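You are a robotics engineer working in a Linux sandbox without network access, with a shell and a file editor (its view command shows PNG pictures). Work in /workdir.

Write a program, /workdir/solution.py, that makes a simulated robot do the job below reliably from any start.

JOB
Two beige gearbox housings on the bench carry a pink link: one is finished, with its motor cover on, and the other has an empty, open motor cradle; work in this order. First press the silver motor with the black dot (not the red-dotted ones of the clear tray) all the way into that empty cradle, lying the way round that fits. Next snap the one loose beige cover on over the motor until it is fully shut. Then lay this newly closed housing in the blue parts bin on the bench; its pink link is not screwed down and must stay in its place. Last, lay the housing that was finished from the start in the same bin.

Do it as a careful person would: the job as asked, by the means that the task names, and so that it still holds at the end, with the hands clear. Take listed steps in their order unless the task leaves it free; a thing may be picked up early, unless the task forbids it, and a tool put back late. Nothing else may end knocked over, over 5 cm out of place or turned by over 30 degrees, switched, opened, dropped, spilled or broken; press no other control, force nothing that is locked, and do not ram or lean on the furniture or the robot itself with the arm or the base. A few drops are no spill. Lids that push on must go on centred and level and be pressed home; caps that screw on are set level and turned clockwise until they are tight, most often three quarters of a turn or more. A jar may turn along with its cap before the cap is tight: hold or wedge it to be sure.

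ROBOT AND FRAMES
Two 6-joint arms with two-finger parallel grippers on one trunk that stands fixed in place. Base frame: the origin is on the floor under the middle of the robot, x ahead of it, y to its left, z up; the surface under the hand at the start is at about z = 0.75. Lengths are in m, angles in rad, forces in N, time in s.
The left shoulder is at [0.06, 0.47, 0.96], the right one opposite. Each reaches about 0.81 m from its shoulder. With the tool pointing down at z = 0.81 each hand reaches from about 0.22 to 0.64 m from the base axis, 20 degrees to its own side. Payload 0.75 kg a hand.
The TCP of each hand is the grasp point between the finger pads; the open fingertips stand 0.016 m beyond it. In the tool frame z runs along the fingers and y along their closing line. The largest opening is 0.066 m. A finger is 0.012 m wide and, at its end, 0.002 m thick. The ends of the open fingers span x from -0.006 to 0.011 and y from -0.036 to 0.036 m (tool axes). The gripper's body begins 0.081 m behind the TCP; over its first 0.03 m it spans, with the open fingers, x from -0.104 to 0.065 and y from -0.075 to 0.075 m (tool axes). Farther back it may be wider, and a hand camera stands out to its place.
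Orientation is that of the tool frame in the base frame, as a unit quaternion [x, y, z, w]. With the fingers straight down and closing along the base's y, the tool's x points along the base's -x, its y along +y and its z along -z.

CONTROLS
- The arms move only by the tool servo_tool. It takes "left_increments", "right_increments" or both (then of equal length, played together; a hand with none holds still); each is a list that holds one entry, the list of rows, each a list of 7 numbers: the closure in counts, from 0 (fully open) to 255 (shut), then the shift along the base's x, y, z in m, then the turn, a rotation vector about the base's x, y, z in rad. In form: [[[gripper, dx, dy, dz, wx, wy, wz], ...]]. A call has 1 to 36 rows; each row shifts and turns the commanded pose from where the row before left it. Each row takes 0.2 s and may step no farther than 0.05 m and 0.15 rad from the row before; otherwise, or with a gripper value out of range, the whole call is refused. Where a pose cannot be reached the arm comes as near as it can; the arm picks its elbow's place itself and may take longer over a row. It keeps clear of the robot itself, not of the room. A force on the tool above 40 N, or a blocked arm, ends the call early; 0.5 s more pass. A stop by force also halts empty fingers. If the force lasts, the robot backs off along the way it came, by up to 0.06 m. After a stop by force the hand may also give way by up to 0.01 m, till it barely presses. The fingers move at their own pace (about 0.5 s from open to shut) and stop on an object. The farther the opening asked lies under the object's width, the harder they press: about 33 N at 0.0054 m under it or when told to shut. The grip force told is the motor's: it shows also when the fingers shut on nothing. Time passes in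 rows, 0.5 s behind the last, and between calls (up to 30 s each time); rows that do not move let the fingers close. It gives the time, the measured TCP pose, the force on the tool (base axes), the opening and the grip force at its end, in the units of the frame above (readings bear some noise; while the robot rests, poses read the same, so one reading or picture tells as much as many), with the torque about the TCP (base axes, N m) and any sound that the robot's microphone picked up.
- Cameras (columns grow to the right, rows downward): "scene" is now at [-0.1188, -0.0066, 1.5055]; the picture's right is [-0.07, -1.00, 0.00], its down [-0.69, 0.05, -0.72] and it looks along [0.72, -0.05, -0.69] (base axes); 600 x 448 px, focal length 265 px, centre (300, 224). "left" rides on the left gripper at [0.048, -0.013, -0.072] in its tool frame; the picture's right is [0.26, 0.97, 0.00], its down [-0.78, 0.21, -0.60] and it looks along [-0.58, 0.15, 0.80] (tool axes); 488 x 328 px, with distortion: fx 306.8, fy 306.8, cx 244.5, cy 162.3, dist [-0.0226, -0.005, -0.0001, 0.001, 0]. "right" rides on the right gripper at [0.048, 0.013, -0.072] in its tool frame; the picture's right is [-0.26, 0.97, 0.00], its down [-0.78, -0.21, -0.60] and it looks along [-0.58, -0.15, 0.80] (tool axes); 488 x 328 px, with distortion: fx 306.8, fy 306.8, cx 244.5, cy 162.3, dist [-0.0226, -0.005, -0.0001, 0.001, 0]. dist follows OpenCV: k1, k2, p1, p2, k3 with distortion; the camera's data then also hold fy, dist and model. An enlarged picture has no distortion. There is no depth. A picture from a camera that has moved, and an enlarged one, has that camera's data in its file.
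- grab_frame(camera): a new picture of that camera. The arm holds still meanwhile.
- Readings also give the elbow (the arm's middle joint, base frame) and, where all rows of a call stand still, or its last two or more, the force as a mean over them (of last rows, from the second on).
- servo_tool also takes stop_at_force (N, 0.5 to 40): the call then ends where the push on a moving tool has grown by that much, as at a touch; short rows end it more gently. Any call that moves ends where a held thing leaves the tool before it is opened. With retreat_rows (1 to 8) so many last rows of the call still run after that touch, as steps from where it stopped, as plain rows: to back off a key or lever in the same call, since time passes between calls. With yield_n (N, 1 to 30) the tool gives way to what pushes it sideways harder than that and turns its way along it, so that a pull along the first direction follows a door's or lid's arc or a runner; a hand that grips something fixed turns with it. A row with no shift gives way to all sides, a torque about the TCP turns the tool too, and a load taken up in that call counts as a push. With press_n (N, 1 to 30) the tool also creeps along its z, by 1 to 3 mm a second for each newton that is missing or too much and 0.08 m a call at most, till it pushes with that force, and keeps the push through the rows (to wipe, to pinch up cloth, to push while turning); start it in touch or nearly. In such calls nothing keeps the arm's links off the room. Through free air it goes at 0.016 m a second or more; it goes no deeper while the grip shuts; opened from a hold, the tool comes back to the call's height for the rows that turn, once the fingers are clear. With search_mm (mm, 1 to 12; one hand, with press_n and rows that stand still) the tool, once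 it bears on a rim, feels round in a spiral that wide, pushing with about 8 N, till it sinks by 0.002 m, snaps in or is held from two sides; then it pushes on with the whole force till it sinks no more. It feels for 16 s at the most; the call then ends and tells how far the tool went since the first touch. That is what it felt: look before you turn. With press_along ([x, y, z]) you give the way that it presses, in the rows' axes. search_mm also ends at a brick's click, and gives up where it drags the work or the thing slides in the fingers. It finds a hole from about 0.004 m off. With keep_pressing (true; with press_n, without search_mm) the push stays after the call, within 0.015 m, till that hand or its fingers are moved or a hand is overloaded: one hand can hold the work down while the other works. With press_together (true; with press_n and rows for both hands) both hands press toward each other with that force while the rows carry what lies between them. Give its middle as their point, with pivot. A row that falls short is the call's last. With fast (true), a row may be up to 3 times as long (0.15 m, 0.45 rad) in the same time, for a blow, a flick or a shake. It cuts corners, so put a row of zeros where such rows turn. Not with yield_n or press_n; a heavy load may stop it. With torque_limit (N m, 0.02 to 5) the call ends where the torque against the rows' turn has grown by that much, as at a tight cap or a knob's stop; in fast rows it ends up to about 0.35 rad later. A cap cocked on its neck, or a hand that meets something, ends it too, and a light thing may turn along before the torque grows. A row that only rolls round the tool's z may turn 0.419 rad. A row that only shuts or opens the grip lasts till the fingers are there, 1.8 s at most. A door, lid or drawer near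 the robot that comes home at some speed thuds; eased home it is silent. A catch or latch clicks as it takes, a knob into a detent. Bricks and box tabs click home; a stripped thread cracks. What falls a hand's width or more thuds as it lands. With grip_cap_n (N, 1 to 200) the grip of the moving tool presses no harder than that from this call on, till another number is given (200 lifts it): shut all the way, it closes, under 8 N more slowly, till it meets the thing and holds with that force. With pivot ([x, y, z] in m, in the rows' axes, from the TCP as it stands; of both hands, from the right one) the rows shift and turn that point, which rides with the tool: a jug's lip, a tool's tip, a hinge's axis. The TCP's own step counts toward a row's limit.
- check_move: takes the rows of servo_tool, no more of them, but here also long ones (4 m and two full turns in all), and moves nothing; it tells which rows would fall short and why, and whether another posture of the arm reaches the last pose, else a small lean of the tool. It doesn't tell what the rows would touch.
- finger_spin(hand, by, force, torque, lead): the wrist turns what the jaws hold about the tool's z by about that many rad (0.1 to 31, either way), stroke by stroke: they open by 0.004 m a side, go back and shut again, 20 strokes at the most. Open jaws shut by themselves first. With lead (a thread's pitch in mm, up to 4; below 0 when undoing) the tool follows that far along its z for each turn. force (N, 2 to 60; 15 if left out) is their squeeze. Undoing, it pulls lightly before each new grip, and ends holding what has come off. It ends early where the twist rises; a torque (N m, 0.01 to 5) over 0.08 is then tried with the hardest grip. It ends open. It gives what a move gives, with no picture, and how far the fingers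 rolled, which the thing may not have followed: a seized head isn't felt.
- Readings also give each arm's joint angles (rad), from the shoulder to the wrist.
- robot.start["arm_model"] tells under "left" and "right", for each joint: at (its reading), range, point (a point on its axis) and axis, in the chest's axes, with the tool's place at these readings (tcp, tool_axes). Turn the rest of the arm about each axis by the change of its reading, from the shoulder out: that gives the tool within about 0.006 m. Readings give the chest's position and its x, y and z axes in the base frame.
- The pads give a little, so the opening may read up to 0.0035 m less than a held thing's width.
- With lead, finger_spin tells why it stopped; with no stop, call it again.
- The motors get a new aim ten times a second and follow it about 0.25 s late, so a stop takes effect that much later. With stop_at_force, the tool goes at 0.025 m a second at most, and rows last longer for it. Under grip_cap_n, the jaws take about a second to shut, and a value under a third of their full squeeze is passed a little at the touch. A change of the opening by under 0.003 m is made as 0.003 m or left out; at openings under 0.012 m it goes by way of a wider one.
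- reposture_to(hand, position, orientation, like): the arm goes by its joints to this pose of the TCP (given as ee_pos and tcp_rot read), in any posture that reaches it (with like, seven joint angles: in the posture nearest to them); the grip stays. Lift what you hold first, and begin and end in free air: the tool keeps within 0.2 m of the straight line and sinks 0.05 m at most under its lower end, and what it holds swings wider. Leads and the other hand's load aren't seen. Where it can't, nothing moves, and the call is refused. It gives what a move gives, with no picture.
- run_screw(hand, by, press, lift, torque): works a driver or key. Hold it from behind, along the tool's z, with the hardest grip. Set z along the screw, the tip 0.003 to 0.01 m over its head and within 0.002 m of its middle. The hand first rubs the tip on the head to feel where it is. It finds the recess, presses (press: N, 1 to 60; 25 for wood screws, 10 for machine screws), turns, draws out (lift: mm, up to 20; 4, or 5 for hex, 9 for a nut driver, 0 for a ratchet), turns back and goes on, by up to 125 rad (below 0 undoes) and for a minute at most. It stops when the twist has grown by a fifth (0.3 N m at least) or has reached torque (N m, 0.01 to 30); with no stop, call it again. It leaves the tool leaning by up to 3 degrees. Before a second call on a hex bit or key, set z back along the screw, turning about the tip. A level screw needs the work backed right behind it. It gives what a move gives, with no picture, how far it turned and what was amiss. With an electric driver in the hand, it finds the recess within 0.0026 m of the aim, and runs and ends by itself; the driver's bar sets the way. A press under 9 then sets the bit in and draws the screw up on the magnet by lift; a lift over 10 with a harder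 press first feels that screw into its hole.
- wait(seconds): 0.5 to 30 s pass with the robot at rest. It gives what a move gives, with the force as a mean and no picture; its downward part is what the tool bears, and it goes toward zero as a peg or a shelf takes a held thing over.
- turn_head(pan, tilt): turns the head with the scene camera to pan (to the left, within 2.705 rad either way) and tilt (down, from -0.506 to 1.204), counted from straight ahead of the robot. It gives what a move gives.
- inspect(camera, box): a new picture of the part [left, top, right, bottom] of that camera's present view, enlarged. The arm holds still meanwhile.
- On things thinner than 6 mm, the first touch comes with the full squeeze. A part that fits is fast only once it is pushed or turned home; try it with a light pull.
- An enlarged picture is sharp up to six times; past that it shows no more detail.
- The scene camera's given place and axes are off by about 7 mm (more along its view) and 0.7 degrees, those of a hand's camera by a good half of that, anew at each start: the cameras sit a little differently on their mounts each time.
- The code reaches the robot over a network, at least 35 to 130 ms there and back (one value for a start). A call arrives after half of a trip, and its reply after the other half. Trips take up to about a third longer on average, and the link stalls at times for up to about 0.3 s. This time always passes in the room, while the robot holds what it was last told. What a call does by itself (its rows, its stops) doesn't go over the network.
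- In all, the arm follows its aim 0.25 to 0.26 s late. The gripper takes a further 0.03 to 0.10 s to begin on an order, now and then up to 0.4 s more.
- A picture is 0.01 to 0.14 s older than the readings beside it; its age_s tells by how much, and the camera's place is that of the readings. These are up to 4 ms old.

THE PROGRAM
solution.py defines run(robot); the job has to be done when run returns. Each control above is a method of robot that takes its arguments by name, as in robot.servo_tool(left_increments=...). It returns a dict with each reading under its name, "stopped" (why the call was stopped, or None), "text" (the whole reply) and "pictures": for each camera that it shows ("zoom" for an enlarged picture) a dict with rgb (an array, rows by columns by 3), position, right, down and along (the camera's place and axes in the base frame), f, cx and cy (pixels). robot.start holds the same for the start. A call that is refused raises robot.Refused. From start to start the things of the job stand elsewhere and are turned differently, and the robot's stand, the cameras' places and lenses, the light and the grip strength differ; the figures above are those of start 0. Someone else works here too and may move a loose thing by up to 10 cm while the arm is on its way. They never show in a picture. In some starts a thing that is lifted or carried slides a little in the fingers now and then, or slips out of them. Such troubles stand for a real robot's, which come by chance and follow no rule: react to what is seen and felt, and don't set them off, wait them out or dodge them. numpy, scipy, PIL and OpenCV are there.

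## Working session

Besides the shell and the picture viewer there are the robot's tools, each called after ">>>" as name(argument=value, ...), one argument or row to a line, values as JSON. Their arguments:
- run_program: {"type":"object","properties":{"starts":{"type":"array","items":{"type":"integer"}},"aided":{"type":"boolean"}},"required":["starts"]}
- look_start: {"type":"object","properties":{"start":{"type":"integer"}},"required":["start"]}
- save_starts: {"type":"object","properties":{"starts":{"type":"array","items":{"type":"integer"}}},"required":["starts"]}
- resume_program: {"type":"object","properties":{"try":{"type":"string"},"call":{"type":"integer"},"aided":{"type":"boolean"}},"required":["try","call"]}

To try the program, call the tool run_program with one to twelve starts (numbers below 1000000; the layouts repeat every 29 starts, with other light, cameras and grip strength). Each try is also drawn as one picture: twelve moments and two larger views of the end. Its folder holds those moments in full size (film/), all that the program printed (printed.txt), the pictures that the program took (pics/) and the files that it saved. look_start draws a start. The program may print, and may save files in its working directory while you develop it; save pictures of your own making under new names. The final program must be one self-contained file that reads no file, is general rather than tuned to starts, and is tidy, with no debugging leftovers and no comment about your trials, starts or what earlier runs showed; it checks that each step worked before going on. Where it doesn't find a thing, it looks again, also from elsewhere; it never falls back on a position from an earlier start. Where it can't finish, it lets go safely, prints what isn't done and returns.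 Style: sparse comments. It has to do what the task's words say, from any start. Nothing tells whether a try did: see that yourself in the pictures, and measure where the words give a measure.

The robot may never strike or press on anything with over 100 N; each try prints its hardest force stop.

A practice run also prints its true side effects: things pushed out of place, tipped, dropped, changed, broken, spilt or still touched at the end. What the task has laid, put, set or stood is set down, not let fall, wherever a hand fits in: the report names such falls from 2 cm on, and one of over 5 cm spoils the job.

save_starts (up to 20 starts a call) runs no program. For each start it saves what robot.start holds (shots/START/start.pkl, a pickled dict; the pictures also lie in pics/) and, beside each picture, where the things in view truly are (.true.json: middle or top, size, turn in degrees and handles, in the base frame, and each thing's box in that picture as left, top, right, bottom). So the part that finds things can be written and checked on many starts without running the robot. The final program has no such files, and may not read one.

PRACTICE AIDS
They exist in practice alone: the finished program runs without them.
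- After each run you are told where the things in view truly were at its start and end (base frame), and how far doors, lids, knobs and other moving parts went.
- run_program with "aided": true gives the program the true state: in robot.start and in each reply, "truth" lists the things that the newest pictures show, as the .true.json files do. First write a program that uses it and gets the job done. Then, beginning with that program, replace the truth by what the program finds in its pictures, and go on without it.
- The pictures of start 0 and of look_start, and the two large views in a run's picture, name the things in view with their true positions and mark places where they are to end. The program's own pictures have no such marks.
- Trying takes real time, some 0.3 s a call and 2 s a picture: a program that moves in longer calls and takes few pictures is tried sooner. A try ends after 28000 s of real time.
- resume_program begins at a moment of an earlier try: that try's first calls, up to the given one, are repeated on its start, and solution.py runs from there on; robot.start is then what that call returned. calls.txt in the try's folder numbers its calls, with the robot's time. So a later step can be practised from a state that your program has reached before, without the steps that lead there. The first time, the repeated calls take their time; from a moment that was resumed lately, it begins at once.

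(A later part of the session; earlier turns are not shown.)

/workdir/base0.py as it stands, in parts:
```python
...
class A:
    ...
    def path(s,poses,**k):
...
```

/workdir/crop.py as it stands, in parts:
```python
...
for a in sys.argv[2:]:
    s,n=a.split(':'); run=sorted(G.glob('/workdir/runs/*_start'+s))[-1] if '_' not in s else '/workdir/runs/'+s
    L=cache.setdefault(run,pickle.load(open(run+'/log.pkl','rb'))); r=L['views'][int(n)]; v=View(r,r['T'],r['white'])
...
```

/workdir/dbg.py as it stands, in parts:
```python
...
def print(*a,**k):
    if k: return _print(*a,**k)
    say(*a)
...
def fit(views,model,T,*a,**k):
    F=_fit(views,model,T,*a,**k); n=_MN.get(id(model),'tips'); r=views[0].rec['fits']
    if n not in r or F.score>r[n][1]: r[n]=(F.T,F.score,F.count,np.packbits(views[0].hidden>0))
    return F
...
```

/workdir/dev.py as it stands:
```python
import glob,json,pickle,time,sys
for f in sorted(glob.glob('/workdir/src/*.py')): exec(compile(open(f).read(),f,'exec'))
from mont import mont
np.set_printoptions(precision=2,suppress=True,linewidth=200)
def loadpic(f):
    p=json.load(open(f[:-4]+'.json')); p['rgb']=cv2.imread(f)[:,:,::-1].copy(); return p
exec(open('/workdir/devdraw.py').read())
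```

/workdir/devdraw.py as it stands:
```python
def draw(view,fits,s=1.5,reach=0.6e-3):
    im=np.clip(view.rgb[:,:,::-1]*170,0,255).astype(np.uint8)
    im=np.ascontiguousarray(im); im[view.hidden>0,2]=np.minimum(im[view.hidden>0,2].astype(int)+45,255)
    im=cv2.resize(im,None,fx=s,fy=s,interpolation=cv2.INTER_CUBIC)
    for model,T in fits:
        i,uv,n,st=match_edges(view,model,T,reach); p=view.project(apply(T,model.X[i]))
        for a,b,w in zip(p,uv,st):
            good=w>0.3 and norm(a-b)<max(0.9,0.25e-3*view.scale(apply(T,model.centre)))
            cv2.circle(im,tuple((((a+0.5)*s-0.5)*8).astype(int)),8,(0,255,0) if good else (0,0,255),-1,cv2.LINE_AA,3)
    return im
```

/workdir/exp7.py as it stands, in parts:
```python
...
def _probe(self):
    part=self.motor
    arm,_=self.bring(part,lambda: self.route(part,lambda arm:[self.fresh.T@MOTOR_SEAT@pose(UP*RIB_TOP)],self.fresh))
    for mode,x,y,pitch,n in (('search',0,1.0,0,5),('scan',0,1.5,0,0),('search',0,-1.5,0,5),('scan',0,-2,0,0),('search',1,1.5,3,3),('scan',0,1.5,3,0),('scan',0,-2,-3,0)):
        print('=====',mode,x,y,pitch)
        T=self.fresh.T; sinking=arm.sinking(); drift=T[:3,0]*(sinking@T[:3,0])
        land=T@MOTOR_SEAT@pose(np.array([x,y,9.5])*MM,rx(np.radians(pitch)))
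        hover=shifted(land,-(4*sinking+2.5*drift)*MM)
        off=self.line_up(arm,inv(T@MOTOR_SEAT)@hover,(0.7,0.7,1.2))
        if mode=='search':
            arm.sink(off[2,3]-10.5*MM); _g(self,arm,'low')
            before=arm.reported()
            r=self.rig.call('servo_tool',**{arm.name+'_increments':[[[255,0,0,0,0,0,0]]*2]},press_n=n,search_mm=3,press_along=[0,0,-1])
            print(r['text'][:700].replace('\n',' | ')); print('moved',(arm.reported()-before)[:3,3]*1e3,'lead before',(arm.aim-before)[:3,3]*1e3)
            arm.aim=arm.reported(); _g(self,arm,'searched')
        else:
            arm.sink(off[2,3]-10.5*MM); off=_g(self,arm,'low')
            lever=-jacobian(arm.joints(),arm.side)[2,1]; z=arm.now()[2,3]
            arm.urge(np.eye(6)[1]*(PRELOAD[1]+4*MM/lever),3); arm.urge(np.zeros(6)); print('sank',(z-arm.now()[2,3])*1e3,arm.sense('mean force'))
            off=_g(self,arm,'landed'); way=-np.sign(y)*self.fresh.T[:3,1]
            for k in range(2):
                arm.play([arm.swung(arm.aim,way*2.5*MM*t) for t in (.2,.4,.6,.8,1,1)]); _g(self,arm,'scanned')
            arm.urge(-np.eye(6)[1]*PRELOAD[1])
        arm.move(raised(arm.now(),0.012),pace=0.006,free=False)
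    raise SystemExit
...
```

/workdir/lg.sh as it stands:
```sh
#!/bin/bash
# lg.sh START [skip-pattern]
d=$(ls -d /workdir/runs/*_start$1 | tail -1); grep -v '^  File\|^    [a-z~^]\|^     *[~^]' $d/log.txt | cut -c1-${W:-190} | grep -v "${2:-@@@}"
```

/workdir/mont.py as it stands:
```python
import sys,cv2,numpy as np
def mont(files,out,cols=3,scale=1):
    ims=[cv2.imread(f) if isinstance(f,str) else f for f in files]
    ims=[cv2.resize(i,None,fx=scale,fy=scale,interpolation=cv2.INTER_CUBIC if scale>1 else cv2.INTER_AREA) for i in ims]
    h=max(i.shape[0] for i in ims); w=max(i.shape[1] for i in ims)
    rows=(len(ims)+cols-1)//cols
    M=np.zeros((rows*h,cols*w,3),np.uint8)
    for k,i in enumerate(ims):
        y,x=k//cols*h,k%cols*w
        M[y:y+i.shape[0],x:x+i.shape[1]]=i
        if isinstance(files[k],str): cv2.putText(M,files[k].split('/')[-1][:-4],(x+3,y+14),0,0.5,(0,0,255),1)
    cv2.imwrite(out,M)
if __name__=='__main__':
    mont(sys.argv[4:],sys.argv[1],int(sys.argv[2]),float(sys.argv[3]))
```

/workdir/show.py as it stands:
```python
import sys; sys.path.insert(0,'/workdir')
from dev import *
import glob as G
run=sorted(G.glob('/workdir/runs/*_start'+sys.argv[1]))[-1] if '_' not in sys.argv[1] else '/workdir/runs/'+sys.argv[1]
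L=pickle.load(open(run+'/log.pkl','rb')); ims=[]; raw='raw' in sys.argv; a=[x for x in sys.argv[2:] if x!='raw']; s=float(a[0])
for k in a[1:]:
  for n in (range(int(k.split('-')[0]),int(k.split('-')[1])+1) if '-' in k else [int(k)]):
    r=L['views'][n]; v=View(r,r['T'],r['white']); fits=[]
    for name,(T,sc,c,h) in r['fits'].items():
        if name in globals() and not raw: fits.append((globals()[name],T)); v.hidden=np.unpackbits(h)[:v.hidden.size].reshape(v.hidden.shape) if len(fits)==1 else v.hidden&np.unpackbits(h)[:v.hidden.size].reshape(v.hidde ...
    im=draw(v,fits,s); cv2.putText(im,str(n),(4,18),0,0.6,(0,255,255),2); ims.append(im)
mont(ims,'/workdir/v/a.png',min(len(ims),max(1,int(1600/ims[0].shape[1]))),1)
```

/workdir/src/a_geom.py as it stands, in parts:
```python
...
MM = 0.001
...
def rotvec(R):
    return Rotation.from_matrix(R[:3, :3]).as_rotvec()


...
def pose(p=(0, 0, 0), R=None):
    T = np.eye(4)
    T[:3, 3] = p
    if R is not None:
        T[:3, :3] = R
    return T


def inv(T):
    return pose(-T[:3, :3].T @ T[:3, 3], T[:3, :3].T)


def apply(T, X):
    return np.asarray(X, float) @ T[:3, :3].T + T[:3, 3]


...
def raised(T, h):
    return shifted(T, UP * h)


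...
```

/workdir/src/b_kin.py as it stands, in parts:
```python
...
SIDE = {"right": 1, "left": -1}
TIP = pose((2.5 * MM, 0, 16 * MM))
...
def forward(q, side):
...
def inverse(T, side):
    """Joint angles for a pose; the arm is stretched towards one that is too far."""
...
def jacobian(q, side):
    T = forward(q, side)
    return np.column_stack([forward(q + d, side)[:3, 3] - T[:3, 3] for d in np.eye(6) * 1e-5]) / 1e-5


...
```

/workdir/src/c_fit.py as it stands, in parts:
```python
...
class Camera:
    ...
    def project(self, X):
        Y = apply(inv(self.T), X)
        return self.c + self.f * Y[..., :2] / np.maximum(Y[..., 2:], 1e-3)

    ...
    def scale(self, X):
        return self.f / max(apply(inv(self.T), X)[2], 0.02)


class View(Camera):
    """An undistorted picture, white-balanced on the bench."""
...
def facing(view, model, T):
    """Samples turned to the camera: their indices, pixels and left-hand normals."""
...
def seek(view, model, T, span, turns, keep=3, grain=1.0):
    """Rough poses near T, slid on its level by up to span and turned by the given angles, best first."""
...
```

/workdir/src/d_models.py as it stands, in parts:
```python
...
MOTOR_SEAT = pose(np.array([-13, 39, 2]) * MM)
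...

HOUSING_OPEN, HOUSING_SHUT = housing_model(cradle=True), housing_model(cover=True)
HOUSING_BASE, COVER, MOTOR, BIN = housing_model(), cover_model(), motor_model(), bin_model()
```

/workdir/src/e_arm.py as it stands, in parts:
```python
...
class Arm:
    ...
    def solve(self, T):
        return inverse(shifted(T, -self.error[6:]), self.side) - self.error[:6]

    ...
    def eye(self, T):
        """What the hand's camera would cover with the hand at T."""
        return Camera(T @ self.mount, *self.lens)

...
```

```bash
cd /workdir; for s in 37 14; do echo "== $s"; W=600 ./lg.sh $s 'identify\|true_up\|feel \|sight \|bear_on\|detour\|DONE\|line_up' | sed 's/ v[0-9]* MOTOR/ M/; s/HOUSING_OPEN/H/; s/ t0.0//' | cut -c1-620; done
```

```text
== 37
  66.2 route motor right cost 0.9 tilt 0 lean 0.0 w20 -> (304.3 -259.8 762.4 | 129.6) last=True 
  86.2 take motor width 0.0187 hold (0.5 -0.2 6.0 | -147.8 t0.1) 
  93.3 ===== search 0 1.0 0
  93.3 gauge [ 0.3 -1.5 31.8] [-0.1 -0.8 -0.5] H(326.3 -224.3 750.2 | 129.8) M 0.85/197 H 0.85/226 
 101.9 gauge [ 0.3 -0.9 14.1] [ 0.4 -0.2  0.4] H(326.8 -224.3 749.9 | 129.6) M 0.86/197 H 0.74/199 
 106.5      low
 106.5 gauge [ 0.5  1.4 11.3] [ 1.1 -0.2  0.4] H(326.5 -224.6 749.9 | 129.5) M 0.85/194 H 0.80/172 
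 114.7 !! stopped in row 2 (right hand): it sank and bears again, or is held from two sides; the commanded pose is now the measured one []
 114.7 time: 114.7 | left_ee_pos: [0.3101, 0.471, 0.9298] | left_tcp_rot: [0.368, 0.93, 0.0, 0.0] | left_force: [0.0, -0.6, 0.2] | left_mean force: [-0.3, 0.03, 0.13] | left_ft_torque: [-0.04, 0.02, -0.01] | left_width: 0.0659 | left_grip_force: 0.0 | left_joint angles: [-0.003, -0.253, 0.0, 2.293, 0.0, 1.101, -0.759] | left_elbow: [0.0431, 0.47, 1.2649] | right_ee_pos: [0.3102, -0.2603, 0.7804] | right_tcp_rot: [-0.322, 0.946, 0.024, -0.014] | right_force: [5.7, 2.8, 2.9] | right_mean force: [-4.58, -2.69, 10.66] | right_ft_torque: [-0.04, 0.3, 0.0] | right_width: 0.0187 | right_grip_force: 2
 114.7 moved [ 1.67  0.78 -6.4 ] lead before [ 3.24  3.37 -0.99]
 114.7      searched
 114.7 gauge [ 0.4 -0.9  6. ] [-15.1  -1.5   0.5] H(328.1 -223.7 750.0 | 129.5) M 0.81/192 H 0.81/167 
 116.7 ===== scan 0 1.5 0
 116.7 gauge [ 0.7 -8.8 17.1] [-16.4  -2.3   0.1] H(328.0 -223.7 750.0 | 129.8) M 0.79/195 H 0.74/193 
 116.7 the right hand does not get to its place
 140.4 lay right (288.8 -110.9 750.0 | 8.2) 
 147.2 route motor right cost 0.9 tilt 0 lean 0.0 w20 -> (305.6 -259.0 761.5 | 130.2) last=True 
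 163.8 take motor width 0.0187 hold (0.2 0.2 5.1 | 111.6 t0.1) 
 171.0 ===== search 0 1.0 0
 171.0 gauge [-0.   1.  31.8] [ 0.  -0.4 -0.1] H(327.5 -223.5 750.0 | 129.8) M 0.87/192 H 0.83/239 
 176.7 gauge [-0.5 -0.4 14.2] [ 0.2 -0.2  0.5] H(327.7 -223.5 749.9 | 129.7) M 0.86/191 H 0.76/202 
 186.2      low
 186.2 gauge [-1.2  2.3 10.4] [ 1.3 -0.3  0.4] H(327.6 -223.7 750.0 | 129.6) M 0.87/193 H 0.81/171 
 204.3 time: 204.3 | left_ee_pos: [0.3101, 0.471, 0.9298] | left_tcp_rot: [0.368, 0.93, 0.0, 0.0] | left_force: [0.3, 0.2, 0.6] | left_mean force: [-0.01, -0.01, 0.0] | left_ft_torque: [-0.01, -0.05, -0.01] | left_width: 0.0659 | left_grip_force: 0.1 | left_joint angles: [-0.003, -0.253, 0.0, 2.293, 0.0, 1.101, -0.759] | left_elbow: [0.0431, 0.47, 1.2649] | right_ee_pos: [0.3091, -0.2605, 0.7819] | right_tcp_rot: [-0.314, 0.949, 0.023, 0.004] | right_force: [-2.0, -5.8, 9.8] | right_mean force: [0.56, -0.3, 11.65] | right_ft_torque: [0.04, -0.4, 0.06] | right_width: 0.0187 | right_grip_force: 
 204.3 moved [-0.88  2.04 -3.27] lead before [ 0.06  1.61 -0.07]
 204.3      searched
 204.3 gauge [-0.7  0.8  7. ] [-0.1  0.3  0.3] H(326.4 -222.3 750.1 | 128.9) M 0.86/194 H 0.79/175 
 206.1 ===== scan 0 1.5 0
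 206.1 gauge [ 0.4  0.7 12.6] [0.3 0.2 1.3] H(323.3 -222.9 750.1 | 128.5) M 0.88/195 H 0.77/180 
 210.3 gauge [ 0.2 -0.7 13.6] [0.3 0.1 0.5] H(323.4 -222.5 750.1 | 128.6) M 0.86/195 H 0.75/204 
 215.8      low
 215.8 gauge [-0.3  1.1 10.2] [0.8 0.2 0.4] H(323.3 -222.6 750.1 | 128.6) M 0.88/195 H 0.80/178 
 218.3 sank 0.43942241652883407 [-4.24, -3.19, 10.17]
 218.3      landed
 218.3 gauge [-0.8  1.1 10. ] [1.3 0.3 0.7] H(323.5 -222.5 749.9 | 128.6) M 0.87/194 H 0.78/179 
 220.4      scanned
 220.4 gauge [-0.8  1.   9.7] [2.  0.6 0.4] H(324.2 -222.5 750.1 | 128.5) M 0.88/194 H 0.78/180 
 222.3      scanned
 222.3 gauge [-0.4  0.8  7.1] [ 2.7  0.6 -0. ] H(325.2 -221.5 749.9 | 128.8) M 0.88/192 H 0.78/173 
 225.1 ===== search 0 -1.5 0
 225.1 gauge [ 1.5  2.3 11.3] [3.8 0.7 1.2] H(322.5 -221.7 750.1 | 128.4) M 0.86/192 H 0.80/168 
 226.3 the right hand does not get to its place
 245.6 lay right (291.3 -110.8 750.0 | 7.7) 
 253.2 route motor right cost 1.0 tilt 0 lean 0.0 w20 -> (299.8 -256.8 761.5 | 128.6) last=True 
 279.4 take motor width 0.0187 hold (0.3 0.0 5.8 | 14.8 t0.3) 
 284.6 ===== search 0 1.0 0
 284.6 gauge [ 2.2  0.2 32.5] [ 1.1 -0.   0.4] H(322.6 -221.7 750.0 | 128.4) M 0.84/196 H 0.84/217 
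 290.4 gauge [ 0.5 -1.7 13.8] [ 0.6 -0.1  0.4] H(322.3 -222.1 749.8 | 128.2) M 0.87/197 H 0.77/202 
 296.9      low
 296.9 gauge [ 0.1 -0.7 10.6] [1.4 0.1 0.6] H(322.3 -222.0 750.2 | 128.3) M 0.87/197 H 0.80/190 
 314.5 time: 314.5 | left_ee_pos: [0.3101, 0.471, 0.9297] | left_tcp_rot: [0.368, 0.93, 0.0, 0.0] | left_force: [0.0, 0.4, 1.0] | left_mean force: [-0.05, 0.03, -0.01] | left_ft_torque: [0.03, 0.0, 0.02] | left_width: 0.0659 | left_grip_force: 0.0 | left_joint angles: [-0.003, -0.253, 0.0, 2.293, 0.0, 1.101, -0.759] | left_elbow: [0.0431, 0.47, 1.2649] | right_ee_pos: [0.3077, -0.2577, 0.7816] | right_tcp_rot: [-0.306, 0.952, 0.023, -0.006] | right_force: [-1.7, 0.6, 13.4] | right_mean force: [-0.1, 0.19, 11.77] | right_ft_torque: [-0.34, 0.3, 0.17] | right_width: 0.0187 | right_grip_force: 26
 314.5 moved [ 2.55  0.14 -4.55] lead before [7.11 1.99 7.7 ]
 314.5      searched
 314.5 gauge TROUBLE the housing with the loose link is not where it was M 0.79/189 H 0.40/137
 314.5 the housing with the loose link is not where it was
 330.9 lay right (292.7 -108.7 750.0 | 7.9) 
 337.9 route motor right cost 0.9 tilt 0 lean 0.0 w20 -> (302.7 -255.9 761.5 | 129.6) last=True 
 365.0 take motor width 0.0187 hold (-0.2 0.6 5.5 | 126.4 t0.2) 
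 370.2 ===== search 0 1.0 0
 370.2 gauge [-1.7 -0.1 31.4] [0.4 0.2 0.1] H(324.3 -220.9 750.0 | 129.5) M 0.86/197 H 0.82/235 
 371.9 gauge [ 0.4 -0.9 14. ] [0.5 0.4 0.6] H(324.4 -220.8 749.9 | 129.4) M 0.86/195 H 0.75/198 
 380.7      low
 380.7 gauge [ 0.4  0.6 10.2] [1.  0.5 0.2] H(324.6 -220.9 750.0 | 129.4) M 0.88/195 H 0.81/176 
 398.4 time: 398.4 | left_ee_pos: [0.3101, 0.471, 0.9297] | left_tcp_rot: [0.368, 0.93, 0.0, 0.0] | left_force: [0.3, 0.0, 1.4] | left_mean force: [-0.03, 0.01, 0.01] | left_ft_torque: [-0.02, -0.02, -0.04] | left_width: 0.0659 | left_grip_force: 0.0 | left_joint angles: [-0.003, -0.253, 0.0, 2.293, 0.0, 1.101, -0.759] | left_elbow: [0.0431, 0.47, 1.2649] | right_ee_pos: [0.3112, -0.2546, 0.7798] | right_tcp_rot: [-0.317, 0.948, 0.025, -0.012] | right_force: [-0.3, -1.2, 14.3] | right_mean force: [-1.44, -1.51, 11.36] | right_ft_torque: [-0.19, 0.47, 0.19] | right_width: 0.0187 | right_grip_fo
 398.4 moved [ 4.19  2.94 -5.83] lead before [3.64 3.88 6.85]
 398.4      searched
 398.4 gauge TROUBLE the housing with the loose link is not where it was M 0.79/191 H 0.37/127
 398.4 the housing with the loose link is not where it was
 398.4 not done: _probe
== 14
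  22.6 the housing with the loose link is not where it was
  96.7 route motor right cost 1.8 tilt -7 lean 0.0 w20 -> (273.4 -35.0 761.6 | 18.7) last=True 
 113.2 take motor width 0.0189 hold (0.2 0.8 5.2 | 92.8 t7.1) 
 117.5 ===== search 0 1.0 0
 117.5 gauge [-0.7 -3.  29.7] [-0.9  0.8  0. ] H(298.6 -66.4 750.2 | 18.6) M 0.96/187 H 0.89/137 
 131.5 gauge [ 0.7  1.4 12.7] [-0.2  0.1 -0.2] H(299.2 -65.9 750.3 | 18.7) M 0.96/182 H 0.92/111 
 134.8 gauge [ 1.4  1.7 13.6] [-0.2  0.  -0. ] H(299.1 -66.0 750.0 | 18.7) M 0.96/182 H 0.91/117 
 141.6      low
 141.6 gauge [ 0.9  1.4 10.2] [-0.   0.2 -0.2] H(298.7 -66.0 749.9 | 18.6) M 0.95/183 H 0.89/104 
 159.4 time: 159.4 | left_ee_pos: [0.2861, 0.4572, 0.9312] | left_tcp_rot: [0.424, 0.905, 0.029, -0.023] | left_force: [-0.7, 0.1, 0.7] | left_mean force: [-0.97, 0.24, 0.45] | left_ft_torque: [0.02, 0.0, -0.02] | left_width: 0.0659 | left_grip_force: 0.1 | left_joint angles: [0.119, -0.319, 0.0, 2.351, -0.077, 1.138, -0.723] | left_elbow: [0.023, 0.4741, 1.264] | right_ee_pos: [0.2679, -0.0476, 0.7749] | right_tcp_rot: [0.82, -0.571, -0.033, -0.042] | right_force: [7.4, 2.6, 12.2] | right_mean force: [1.0, 2.68, 10.26] | right_ft_torque: [-0.13, 0.22, -0.04] | right_width: 0.0187 | right_grip
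 159.4 moved [ 4.95 -2.42 -5.42] lead before [ 1.86  4.64 -0.56]
 159.4      searched
 159.4 gauge [0.9 2.1 6.5] [16.6 -1.7 -2.4] H(305.0 -66.8 749.9 | 20.0) M 0.97/184 H 0.94/96 
 161.6 ===== scan 0 1.5 0
 161.6 gauge [0.9 2.1 6.8] [16.7 -1.6 -2.6] H(298.7 -65.6 750.8 | 20.3) M 0.96/179 H 0.87/94 
 161.6 the right hand does not get to its place
 178.8 recover TROUBLE the right hand does not get to its place M 0.96/179 H 0.87/94
 178.8 the right hand does not get to its place
 229.1 lay right (422.5 -35.3 750.0 | -69.4) 
 303.5 route motor right cost 1.7 tilt -7 lean 0.0 w20 -> (272.9 -33.6 762.3 | 20.3) last=True 
 308.6 take TROUBLE the motor is not where it was M 0.34/301
 308.6 the motor is not where it was
 373.9 route motor right cost 1.7 tilt -7 lean 0.0 w20 -> (272.9 -33.6 762.3 | 20.3) last=True 
 378.8 take TROUBLE the motor is not where it was M 0.39/301
 378.8 the motor is not where it was
 378.8 not done: _probe
```

```bash
cd /workdir && cat > dv/g1.py <<'E'
import sys; sys.path.insert(0,'/workdir')
from dev import *
def load(run): return pickle.load(open('/workdir/runs/'+run+'/log.pkl','rb'))
def getview(L,n,name):
    r=L['views'][n]; v=View(r,r['T'],r['white']); T,sc,c,h=r['fits'][name]
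    v.hidden=np.unpackbits(h)[:v.hidden.size].reshape(v.hidden.shape); return v,T
if __name__=='__main__':
  ims=[]
  for run in ('029_start14','029_start37','030_start37'):
    L=load(run)
    for r in L['views']:
        f=r['fits']
        if 'MOTOR' in f and 'HOUSING_OPEN' in f and f['HOUSING_OPEN'][1]<0.5 and f['MOTOR'][2]<200 and f['MOTOR'][1]>0.7:
            v,T=getview(L,r['n'],'HOUSING_OPEN'); P=L['views'][r['n']-1]['fits']['HOUSING_OPEN'][0]
            rel=inv(L['views'][r['n']-1]['T'])@P
            best=max((fit([v],HOUSING_OPEN,S,(4,2.5,1.5,0.9,0.6,0.5),(20,20,20,0.2,0.2,0.5)) for dz in (-6,-3,0,3,6) for S in seek(v,HOUSING_OPEN,raised(P,dz*MM),0.012,[-0.05,0,0.05])),key=lambda f:f.score)
            print(run,r['n'],f['HOUSING_OPEN'][1].round(2),'->',best.score.round(2),(inv(P)@best.T)[:3,3]*1e3,np.degrees(rotvec(inv(P)@best.T)))
            ims.append(draw(v,[(HOUSING_OPEN,best.T),(MOTOR,f['MOTOR'][0])],1))
  mont(ims,'/workdir/v/a.png',2,1)
E
python3 dv/g1.py; cp v/a.png v/b.png; python3 show.py 029_start14 1 56 57 73 81
```

```text
029_start14 38 0.34 -> 0.92 [ 1.41  2.11 11.69] [0.4  1.89 0.17]
029_start37 37 0.4 -> 0.84 [-0.4   3.65 -0.01] [-0.09 -0.36 -0.17]
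030_start37 57 0.4 -> 0.83 [ 0.38 -3.11 -0.41] [-0.05 -0.45  0.79]
030_start37 69 0.37 -> 0.45 [-0.72 -8.17 -2.89] [ 5.28  1.39 -0.72]
```

View /workdir/v/b.png

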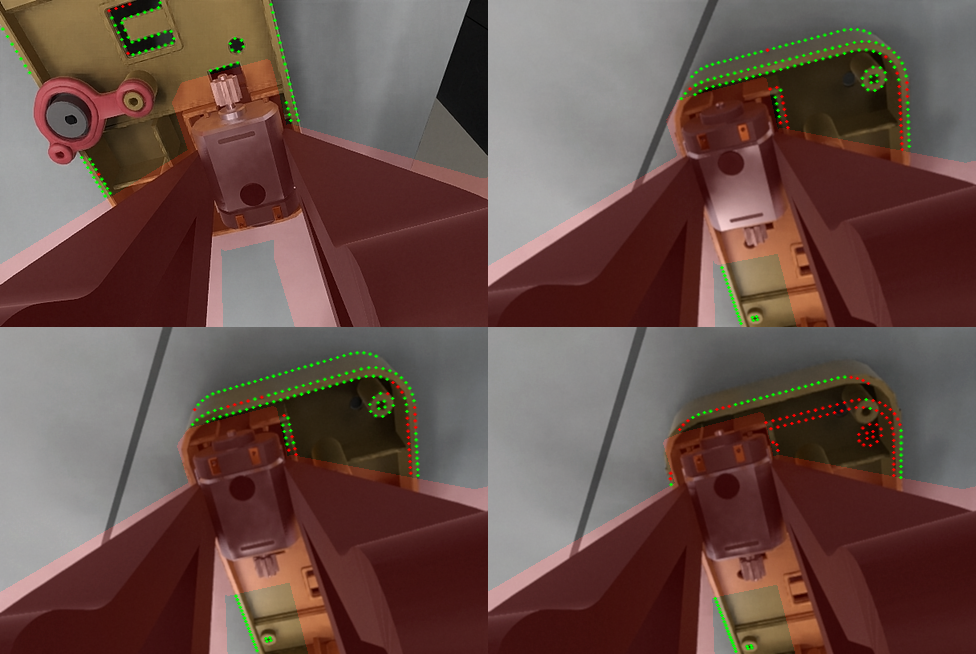

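View /workdir/v/a.png

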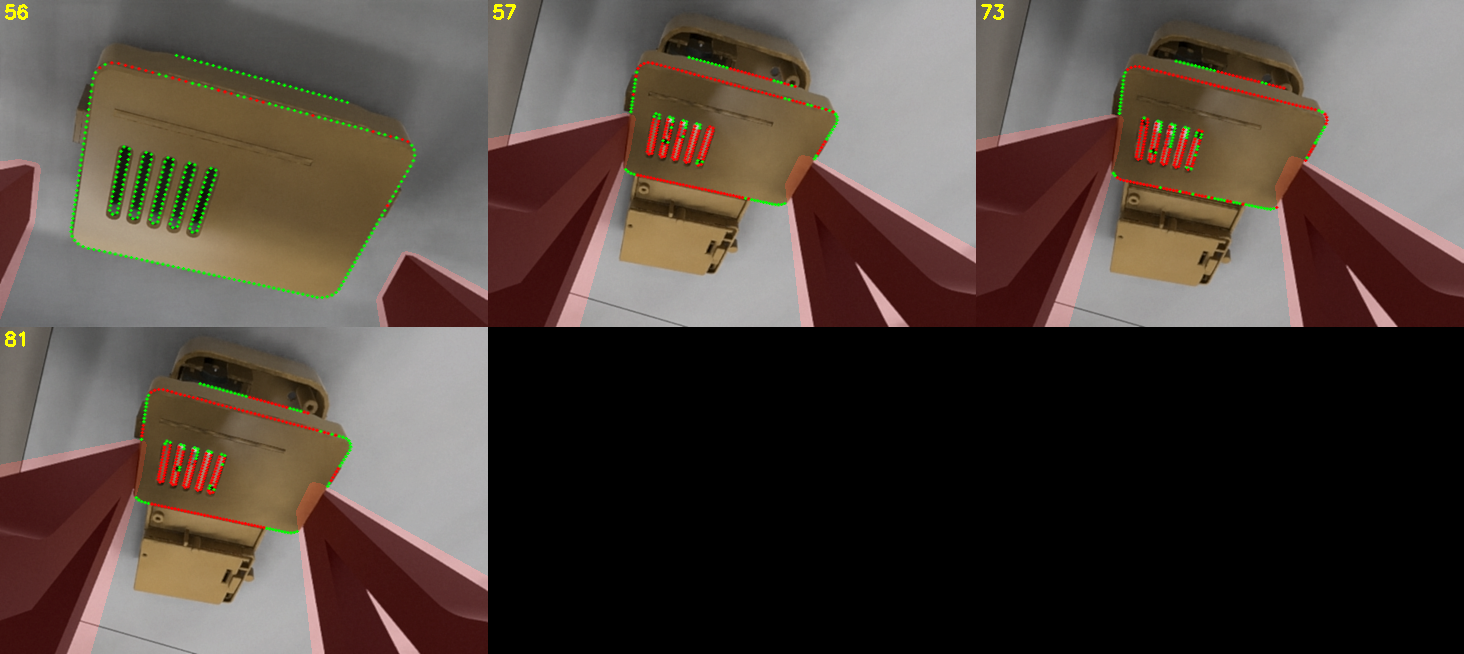

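```bash
cd /workdir && cat > lag.py <<'E'
import sys; sys.path.insert(0,'/workdir')
from dev import *
import glob as G
s=sys.argv[1]; run=sorted(G.glob('/workdir/runs/*_start'+s))[-1] if '_' not in s else '/workdir/runs/'+s
L=pickle.load(open(run+'/log.pkl','rb')); t0,t1=float(sys.argv[2]),float(sys.argv[3]); name=sys.argv[4] if len(sys.argv)>4 else 'right'; side=SIDE[name]
np.set_printoptions(formatter={'float':lambda x:'%5.1f'%x})
pc=pq=pp=None
for c,k,r,aims in L['calls']:
    if not t0<=r['time']<=t1: continue
    T=pose(r[name+'_ee_pos'],Rotation.from_quat(r[name+'_tcp_rot']).as_matrix())@TIP
    q=np.delete(r[name+'_joint angles'],2); J=jacobian(q,side); q=q+J.T@np.linalg.solve(J@J.T+0.3*np.eye(3),(T-forward(q,side))[:3,3])
    cmd=inverse(aims[list(SIDE).index(name)],side)
    if pc is not None: print('%6.1f n%-2d dc'%(r['time'],len(k.get(name+'_increments',[[]])[0])),(cmd-pc)[:5]*1e3,'dq',(q-pq)[:5]*1e3,'lag',(cmd-q)[:5]*1e3,'dp',(T[:3,3]-pp)*1e3)
    pc,pq,pp=cmd,q,T[:3,3]
E
python3 lag.py 029_start14 134 154; echo; python3 lag.py 029_start14 112 122; echo; python3 lag.py 029_start37 257 268
```

```text
 135.1 n2  dc [ -0.0 -13.0  -0.0  -0.0   0.0] dq [  0.0   0.1   0.2  -2.0  -5.9] lag [  2.6   0.7  -5.6  -7.9 -17.7] dp [  0.8   0.8  -0.1]
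 136.7 n4  dc [  0.0  20.1  -0.0  -0.0   0.0] dq [ -0.1   5.4   0.4  -0.0   2.1] lag [  2.7  15.4  -6.0  -7.9 -19.8] dp [ -0.7  -1.6  -2.9]
 137.7 n2  dc [  0.0   1.7   0.0  -0.0   0.0] dq [ -0.1   3.9  -1.9  -0.0   2.1] lag [  2.8  13.2  -4.2  -7.8 -21.9] dp [ -0.3  -0.6  -1.2]
 138.8 n2  dc [  0.0   1.7   0.0   0.0  -0.0] dq [ -0.0   0.1   0.1  -0.0   0.0] lag [  2.8  14.8  -4.2  -7.8 -22.0] dp [  0.0  -0.1  -0.1]
 139.8 n2  dc [  0.0   1.7   0.0  -0.0   0.0] dq [ -0.0  -0.2   1.8  -0.0  -2.1] lag [  2.9  16.7  -6.0  -7.8 -19.8] dp [  0.0  -0.1  -0.3]
 140.8 n2  dc [  0.0   1.7  -0.0  -0.0   0.0] dq [ -1.4   1.8  -0.2   0.2  -2.1] lag [  4.2  16.6  -5.8  -8.0 -17.8] dp [  0.3   0.2  -0.7]
 141.8 n2  dc [  0.0 -13.0   0.0   0.0   0.0] dq [ -0.0   0.1   0.1  -0.0   2.0] lag [  4.2   3.4  -5.9  -8.0 -19.8] dp [ -0.2  -0.4  -0.2]
 143.5 n4  dc [  0.0   0.0   0.0 -22.1  14.4] dq [ -0.3   0.0  -0.0 -21.1   9.0] lag [  4.5   3.4  -5.8  -9.1 -14.3] dp [  2.2  -3.5  -0.3]
 144.9 n4  dc [  0.0   0.0   0.0  -3.7   2.5] dq [  0.2  -0.1   0.1  -4.9   5.1] lag [  4.3   3.5  -5.9  -7.9 -16.9] dp [ -0.1  -1.3   0.0]
 146.5 n4  dc [  0.0  13.5   0.0  -0.0   0.0] dq [ -0.1   1.4   0.3   3.9   0.1] lag [  4.4  15.6  -6.2 -11.8 -16.9] dp [ -0.6  -0.2  -0.9]
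 147.5 n2  dc [  0.0   1.7  -0.0   0.0   0.0] dq [ -0.0   0.1   0.0  -0.0  -0.0] lag [  4.4  17.2  -6.2 -11.8 -16.9] dp [  0.0   0.0  -0.1]
 148.6 n2  dc [  0.0   1.7   0.0   0.0   0.0] dq [  0.0   0.4  -1.3  -0.0   3.3] lag [  4.4  18.5  -4.8 -11.8 -20.2] dp [ -0.4  -0.6   0.0]
 149.6 n2  dc [  0.0   1.7   0.0  -0.0   0.0] dq [  0.0   1.2  -0.8   0.0   1.7] lag [  4.4  19.0  -4.0 -11.9 -21.9] dp [  0.0   0.1   0.0]
 150.6 n2  dc [  0.0   1.7   0.0  -0.0   0.0] dq [  0.0   0.0   0.0   0.0   0.0] lag [  4.4  20.8  -4.0 -11.9 -21.9] dp [  0.0   0.0   0.0]
 151.6 n2  dc [  0.0   1.7   0.0  -0.0   0.0] dq [ -0.1   0.1  -0.0  -0.0  -0.0] lag [  4.4  22.4  -4.0 -11.8 -21.9] dp [  0.1  -0.0  -0.1]
 152.7 n2  dc [  0.0   1.7   0.0  -0.0  -0.0] dq [ -0.2   2.1   0.1  -0.1  -2.0] lag [  4.6  22.0  -4.1 -11.8 -19.9] dp [  0.2  -0.1  -1.1]
 153.7 n2  dc [  0.0 -13.0   0.0  -0.0   0.0] dq [  0.2   0.1  -0.1  -1.9  -0.1] lag [  4.4   8.9  -4.0  -9.8 -19.8] dp [  0.1   0.1  -0.1]

 113.2 n2  dc [  0.0  -2.5   0.0   0.0  -0.0] dq [ -0.3  -1.2   5.1   1.9  -6.8] lag [  0.5 -29.6 -14.0  -0.4   0.3] dp [ -0.2  -0.1  -0.6]
 114.3 n2  dc [  0.0  -2.5   0.0   0.0  -0.0] dq [ -0.1  -0.2  -0.1  -0.0   0.0] lag [  0.6 -31.9 -13.9  -0.3   0.3] dp [  0.1   0.0   0.2]
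 115.3 n2  dc [  0.0  -2.5   0.0  -0.0  -0.0] dq [ -0.0  -1.8   0.2   2.0   0.1] lag [  0.6 -32.6 -14.1  -2.3   0.2] dp [ -0.2   0.3   0.9]
 116.3 n2  dc [  0.0  -2.5   0.0   0.0  -0.0] dq [ -0.0  -1.5   0.1   0.0   4.9] lag [  0.6 -33.6 -14.2  -2.3  -4.7] dp [ -0.4  -0.5   0.5]
 117.3 n2  dc [  0.0  13.0  -7.1   0.0   0.0] dq [ -0.1  -0.6  -0.4  -0.0  -3.1] lag [  0.7 -20.0 -20.9  -2.3  -1.6] dp [  0.7   0.8   0.7]
 118.4 n2  dc [ -0.0  -0.0   3.0   0.0   0.0] dq [  0.0  -0.2  -0.1  -2.0  -1.9] lag [  0.6 -19.7 -17.8  -0.3   0.4] dp [  0.5   0.1   0.3]
 120.0 n4  dc [ -0.5  38.3   2.6   0.8 -22.2] dq [ -0.3  21.4   0.0   3.9 -19.2] lag [  0.4  -2.9 -15.3  -3.4  -2.6] dp [ -0.4   0.4 -12.2]
 121.8 n4  dc [  0.0   0.0   0.0   0.0   0.0] dq [  0.6  -0.3   1.9  -3.8  -2.0] lag [ -0.2  -2.6 -17.2   0.3  -0.7] dp [ -0.1  -0.2  -0.2]

 258.5 n2  dc [  0.0 -15.8   0.0  -0.0   0.0] dq [ -0.5   0.0  -4.8   3.8   1.1] lag [  2.5 -12.4 -25.2  -8.8   3.7] dp [  0.8   1.2   1.2]
 259.5 n2  dc [  0.0  13.0   0.0   0.0   0.0] dq [  0.1  -0.2  -2.4   0.1   3.7] lag [  2.4   0.8 -22.7  -8.8  -0.1] dp [  0.2   0.5   0.7]
 260.8 n4  dc [ -1.4  27.7   3.0   2.4 -23.8] dq [  0.3  32.2  -1.5   0.1 -24.7] lag [  0.7  -3.7 -18.2  -6.5   0.8] dp [ -0.4  -0.6 -15.1]
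 261.8 n2  dc [ -0.0 -17.1   5.8   0.0  -0.0] dq [ -0.1  -0.1  -1.1  -0.0   2.0] lag [  0.8 -20.7 -11.3  -6.5  -1.2] dp [  0.1  -0.0   0.4]
 262.8 n2  dc [ -0.0  -2.5   1.5  -0.0   0.0] dq [ -0.1  -0.1   0.0  -0.0   0.1] lag [  0.9 -23.1  -9.8  -6.5  -1.2] dp [  0.0  -0.1   0.1]
 263.8 n2  dc [  0.0  -2.5   1.5  -0.0   0.0] dq [ -0.2  -0.3   0.6  -0.1  -0.2] lag [  1.1 -25.3  -8.9  -6.4  -1.0] dp [  0.3   0.0   0.1]
 264.8 n2  dc [  0.0  -2.5   1.5  -0.0  -0.0] dq [ -0.1  -1.3   0.2  -0.1   1.9] lag [  1.2 -26.5  -7.6  -6.3  -2.9] dp [  0.0  -0.1   0.1]
 265.8 n2  dc [ -0.0  13.0  -3.0   0.0   0.0] dq [  0.1  -0.3   9.0   0.1  -6.8] lag [  1.0 -13.2 -19.6  -6.4   4.0] dp [ -1.4  -1.6  -1.7]
 267.4 n4  dc [  0.0   0.0   0.0   0.0   0.0] dq [  0.2  -0.1  -0.0  -1.9   0.0] lag [  0.8 -13.1 -19.5  -4.5   4.0] dp [  0.1  -0.1   0.1]
```

```bash
cd /workdir && cat devdraw.py; cat > dv/g2.py <<'E'
import sys; sys.path.insert(0,'/workdir')
from dv.g1 import *
L=load('030_start37')
for r in L['views']:
    f=r['fits']
    if 'MOTOR' in f and 'HOUSING_OPEN' in f and 205<r['t']<223: print(r['n'],r['t'],f['HOUSING_OPEN'][1:3])
n=[r['n'] for r in L['views'] if abs(r['t']-222.3)<0.2][0]
v,T=getview(L,n,'HOUSING_OPEN'); M=L['views'][n]['fits']['MOTOR'][0]
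rgb=L['views'][n]['rgb']; s=4; im=cv2.resize(np.ascontiguousarray(rgb[:,:,::-1]),None,fx=s,fy=s,interpolation=cv2.INTER_CUBIC)
im=np.clip(im.astype(float)*1.7,0,255).astype(np.uint8)
for m,P,c in ((HOUSING_OPEN,T,(0,255,0)),(MOTOR,M,(255,0,255))):
    i,uv,nn=facing(v,m,P)
    for p in (uv+.5)*s-.5: cv2.circle(im,tuple(np.round(p).astype(int)),1,c,-1)
cv2.imwrite('/workdir/v/a.png',im[40:1100,680:1800])
E
python3 dv/g2.py
```

```text
def draw(view,fits,s=1.5,reach=0.6e-3):
    im=np.clip(view.rgb[:,:,::-1]*170,0,255).astype(np.uint8)
    im=np.ascontiguousarray(im); im[view.hidden>0,2]=np.minimum(im[view.hidden>0,2].astype(int)+45,255)
    im=cv2.resize(im,None,fx=s,fy=s,interpolation=cv2.INTER_CUBIC)
    for model,T in fits:
        i,uv,n,st=match_edges(view,model,T,reach); p=view.project(apply(T,model.X[i]))
        for a,b,w in zip(p,uv,st):
            good=w>0.3 and norm(a-b)<max(0.9,0.25e-3*view.scale(apply(T,model.centre)))
            cv2.circle(im,tuple((((a+0.5)*s-0.5)*8).astype(int)),8,(0,255,0) if good else (0,0,255),-1,cv2.LINE_AA,3)
    return im
39 206.1 (np.float64(0.7704321993721857), 180)
40 210.3 (np.float64(0.7517296143022238), 204)
41 215.8 (np.float64(0.8006217888232028), 178)
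42 218.3 (np.float64(0.7762987150826268), 179)
43 220.4 (np.float64(0.7792056408193376), 180)
44 222.3 (np.float64(0.7847432656095207), 173)
```

View /workdir/v/a.png

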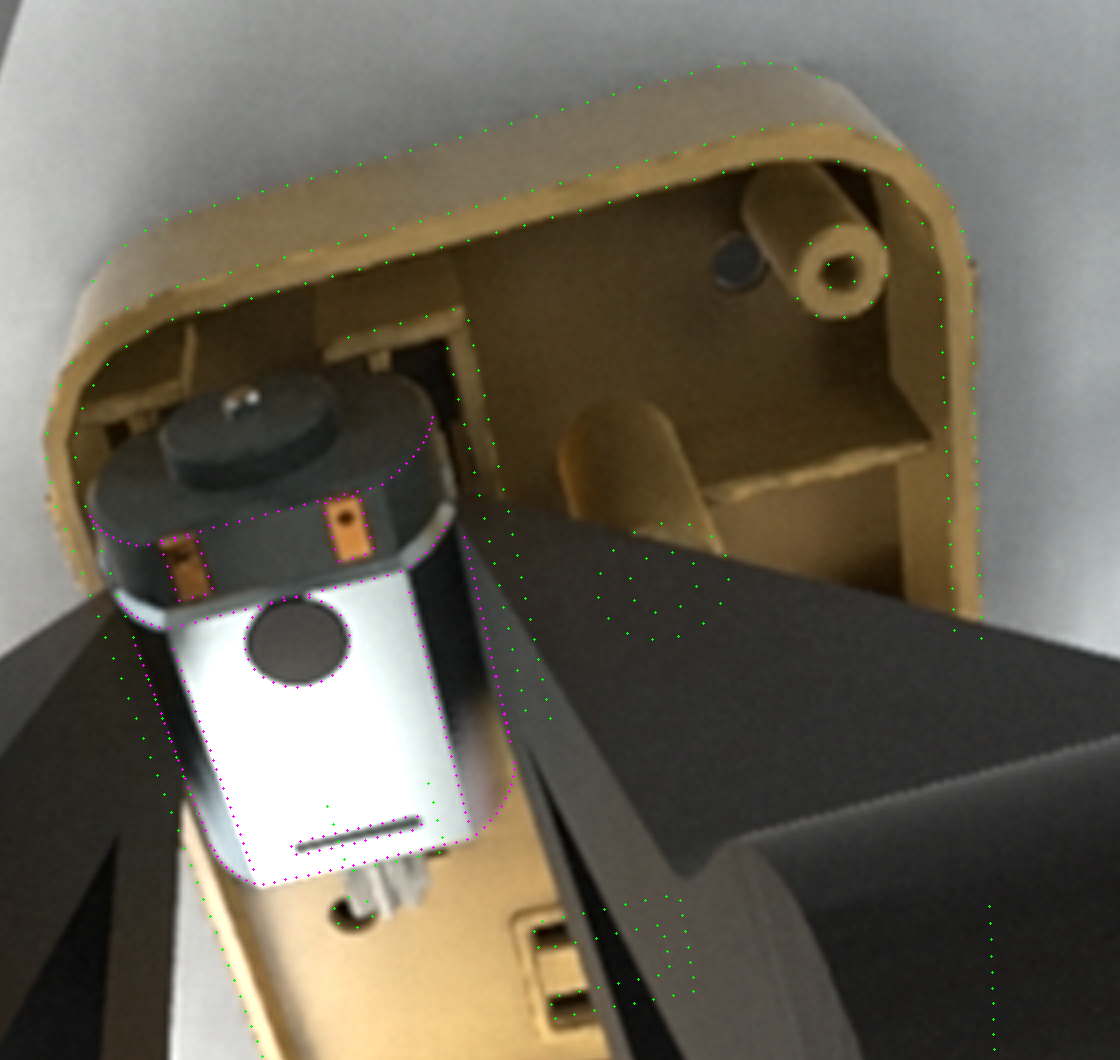

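```bash
cd /workdir && cat > dv/g3.py <<'E'
import sys; sys.path.insert(0,'/workdir')
from dv.g1 import *
ims=[]
def sec(y,r=10):
    t=np.linspace(-1,1,12)*np.arcsin(7.5/r); h=np.column_stack([r*np.cos(t),np.full(12,y),7.5+r*np.sin(t)]); return np.vstack([h,h[::-1]*[-1,1,1],h[:1]])*MM
for a in sys.argv[1:]:
    run,n=a.split(':'); n=int(n); L=load(run)
    v,T=getview(L,n,'HOUSING_OPEN'); M=L['views'][n]['fits']['MOTOR'][0]
    cam=apply(inv(M),v.T[:3,3]); e=np.sign(cam[1]); off=inv(T@MOTOR_SEAT)@M
    c=v.project(apply(M,np.array([0,12*e,5])*MM)); k=17/(v.scale(M[:3,3])*MM); W,Hh=530,400
    A=np.array([[k,0,W/2-k*c[0]],[0,k,Hh/2-k*c[1]]])
    im=cv2.warpAffine(np.ascontiguousarray(L['views'][n]['rgb'][:,:,::-1]),A,(W,Hh),flags=cv2.INTER_CUBIC)
    im=(255*np.clip(im/255*1.9,0,1)**0.8).astype(np.uint8)
    def pl(P,col):
        for p in v.project(P)@A[:,:2].T+A[:,2]: cv2.circle(im,tuple(np.round(p).astype(int)),1,col,-1)
    pl(apply(M,sec(11.87*e,9.82 if e>0 else 10)),(255,0,255)); pl(apply(M,np.array([[x,11.87*e,0] for x in range(-6,7)])*MM),(255,0,255))
    for y in (12,14,15.3): pl(apply(T,np.array([[-13+x,39+y*e,11.5] for x in np.arange(-10,11,2)])*MM),(0,255,0))
    cv2.putText(im,'%s %s %.1f'%(a,(off[:3,3]*1e3).round(1),np.degrees(rotvec(off)[0])),(4,18),0,0.55,(0,255,255),1); ims.append(im)
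mont(ims,'/workdir/v/a.png',3,1)
E
python3 dv/g3.py 030_start37:42 030_start37:44 029_start37:26 029_start14:31 029_start14:32 029_start14:52
```

```text
(no output)
```

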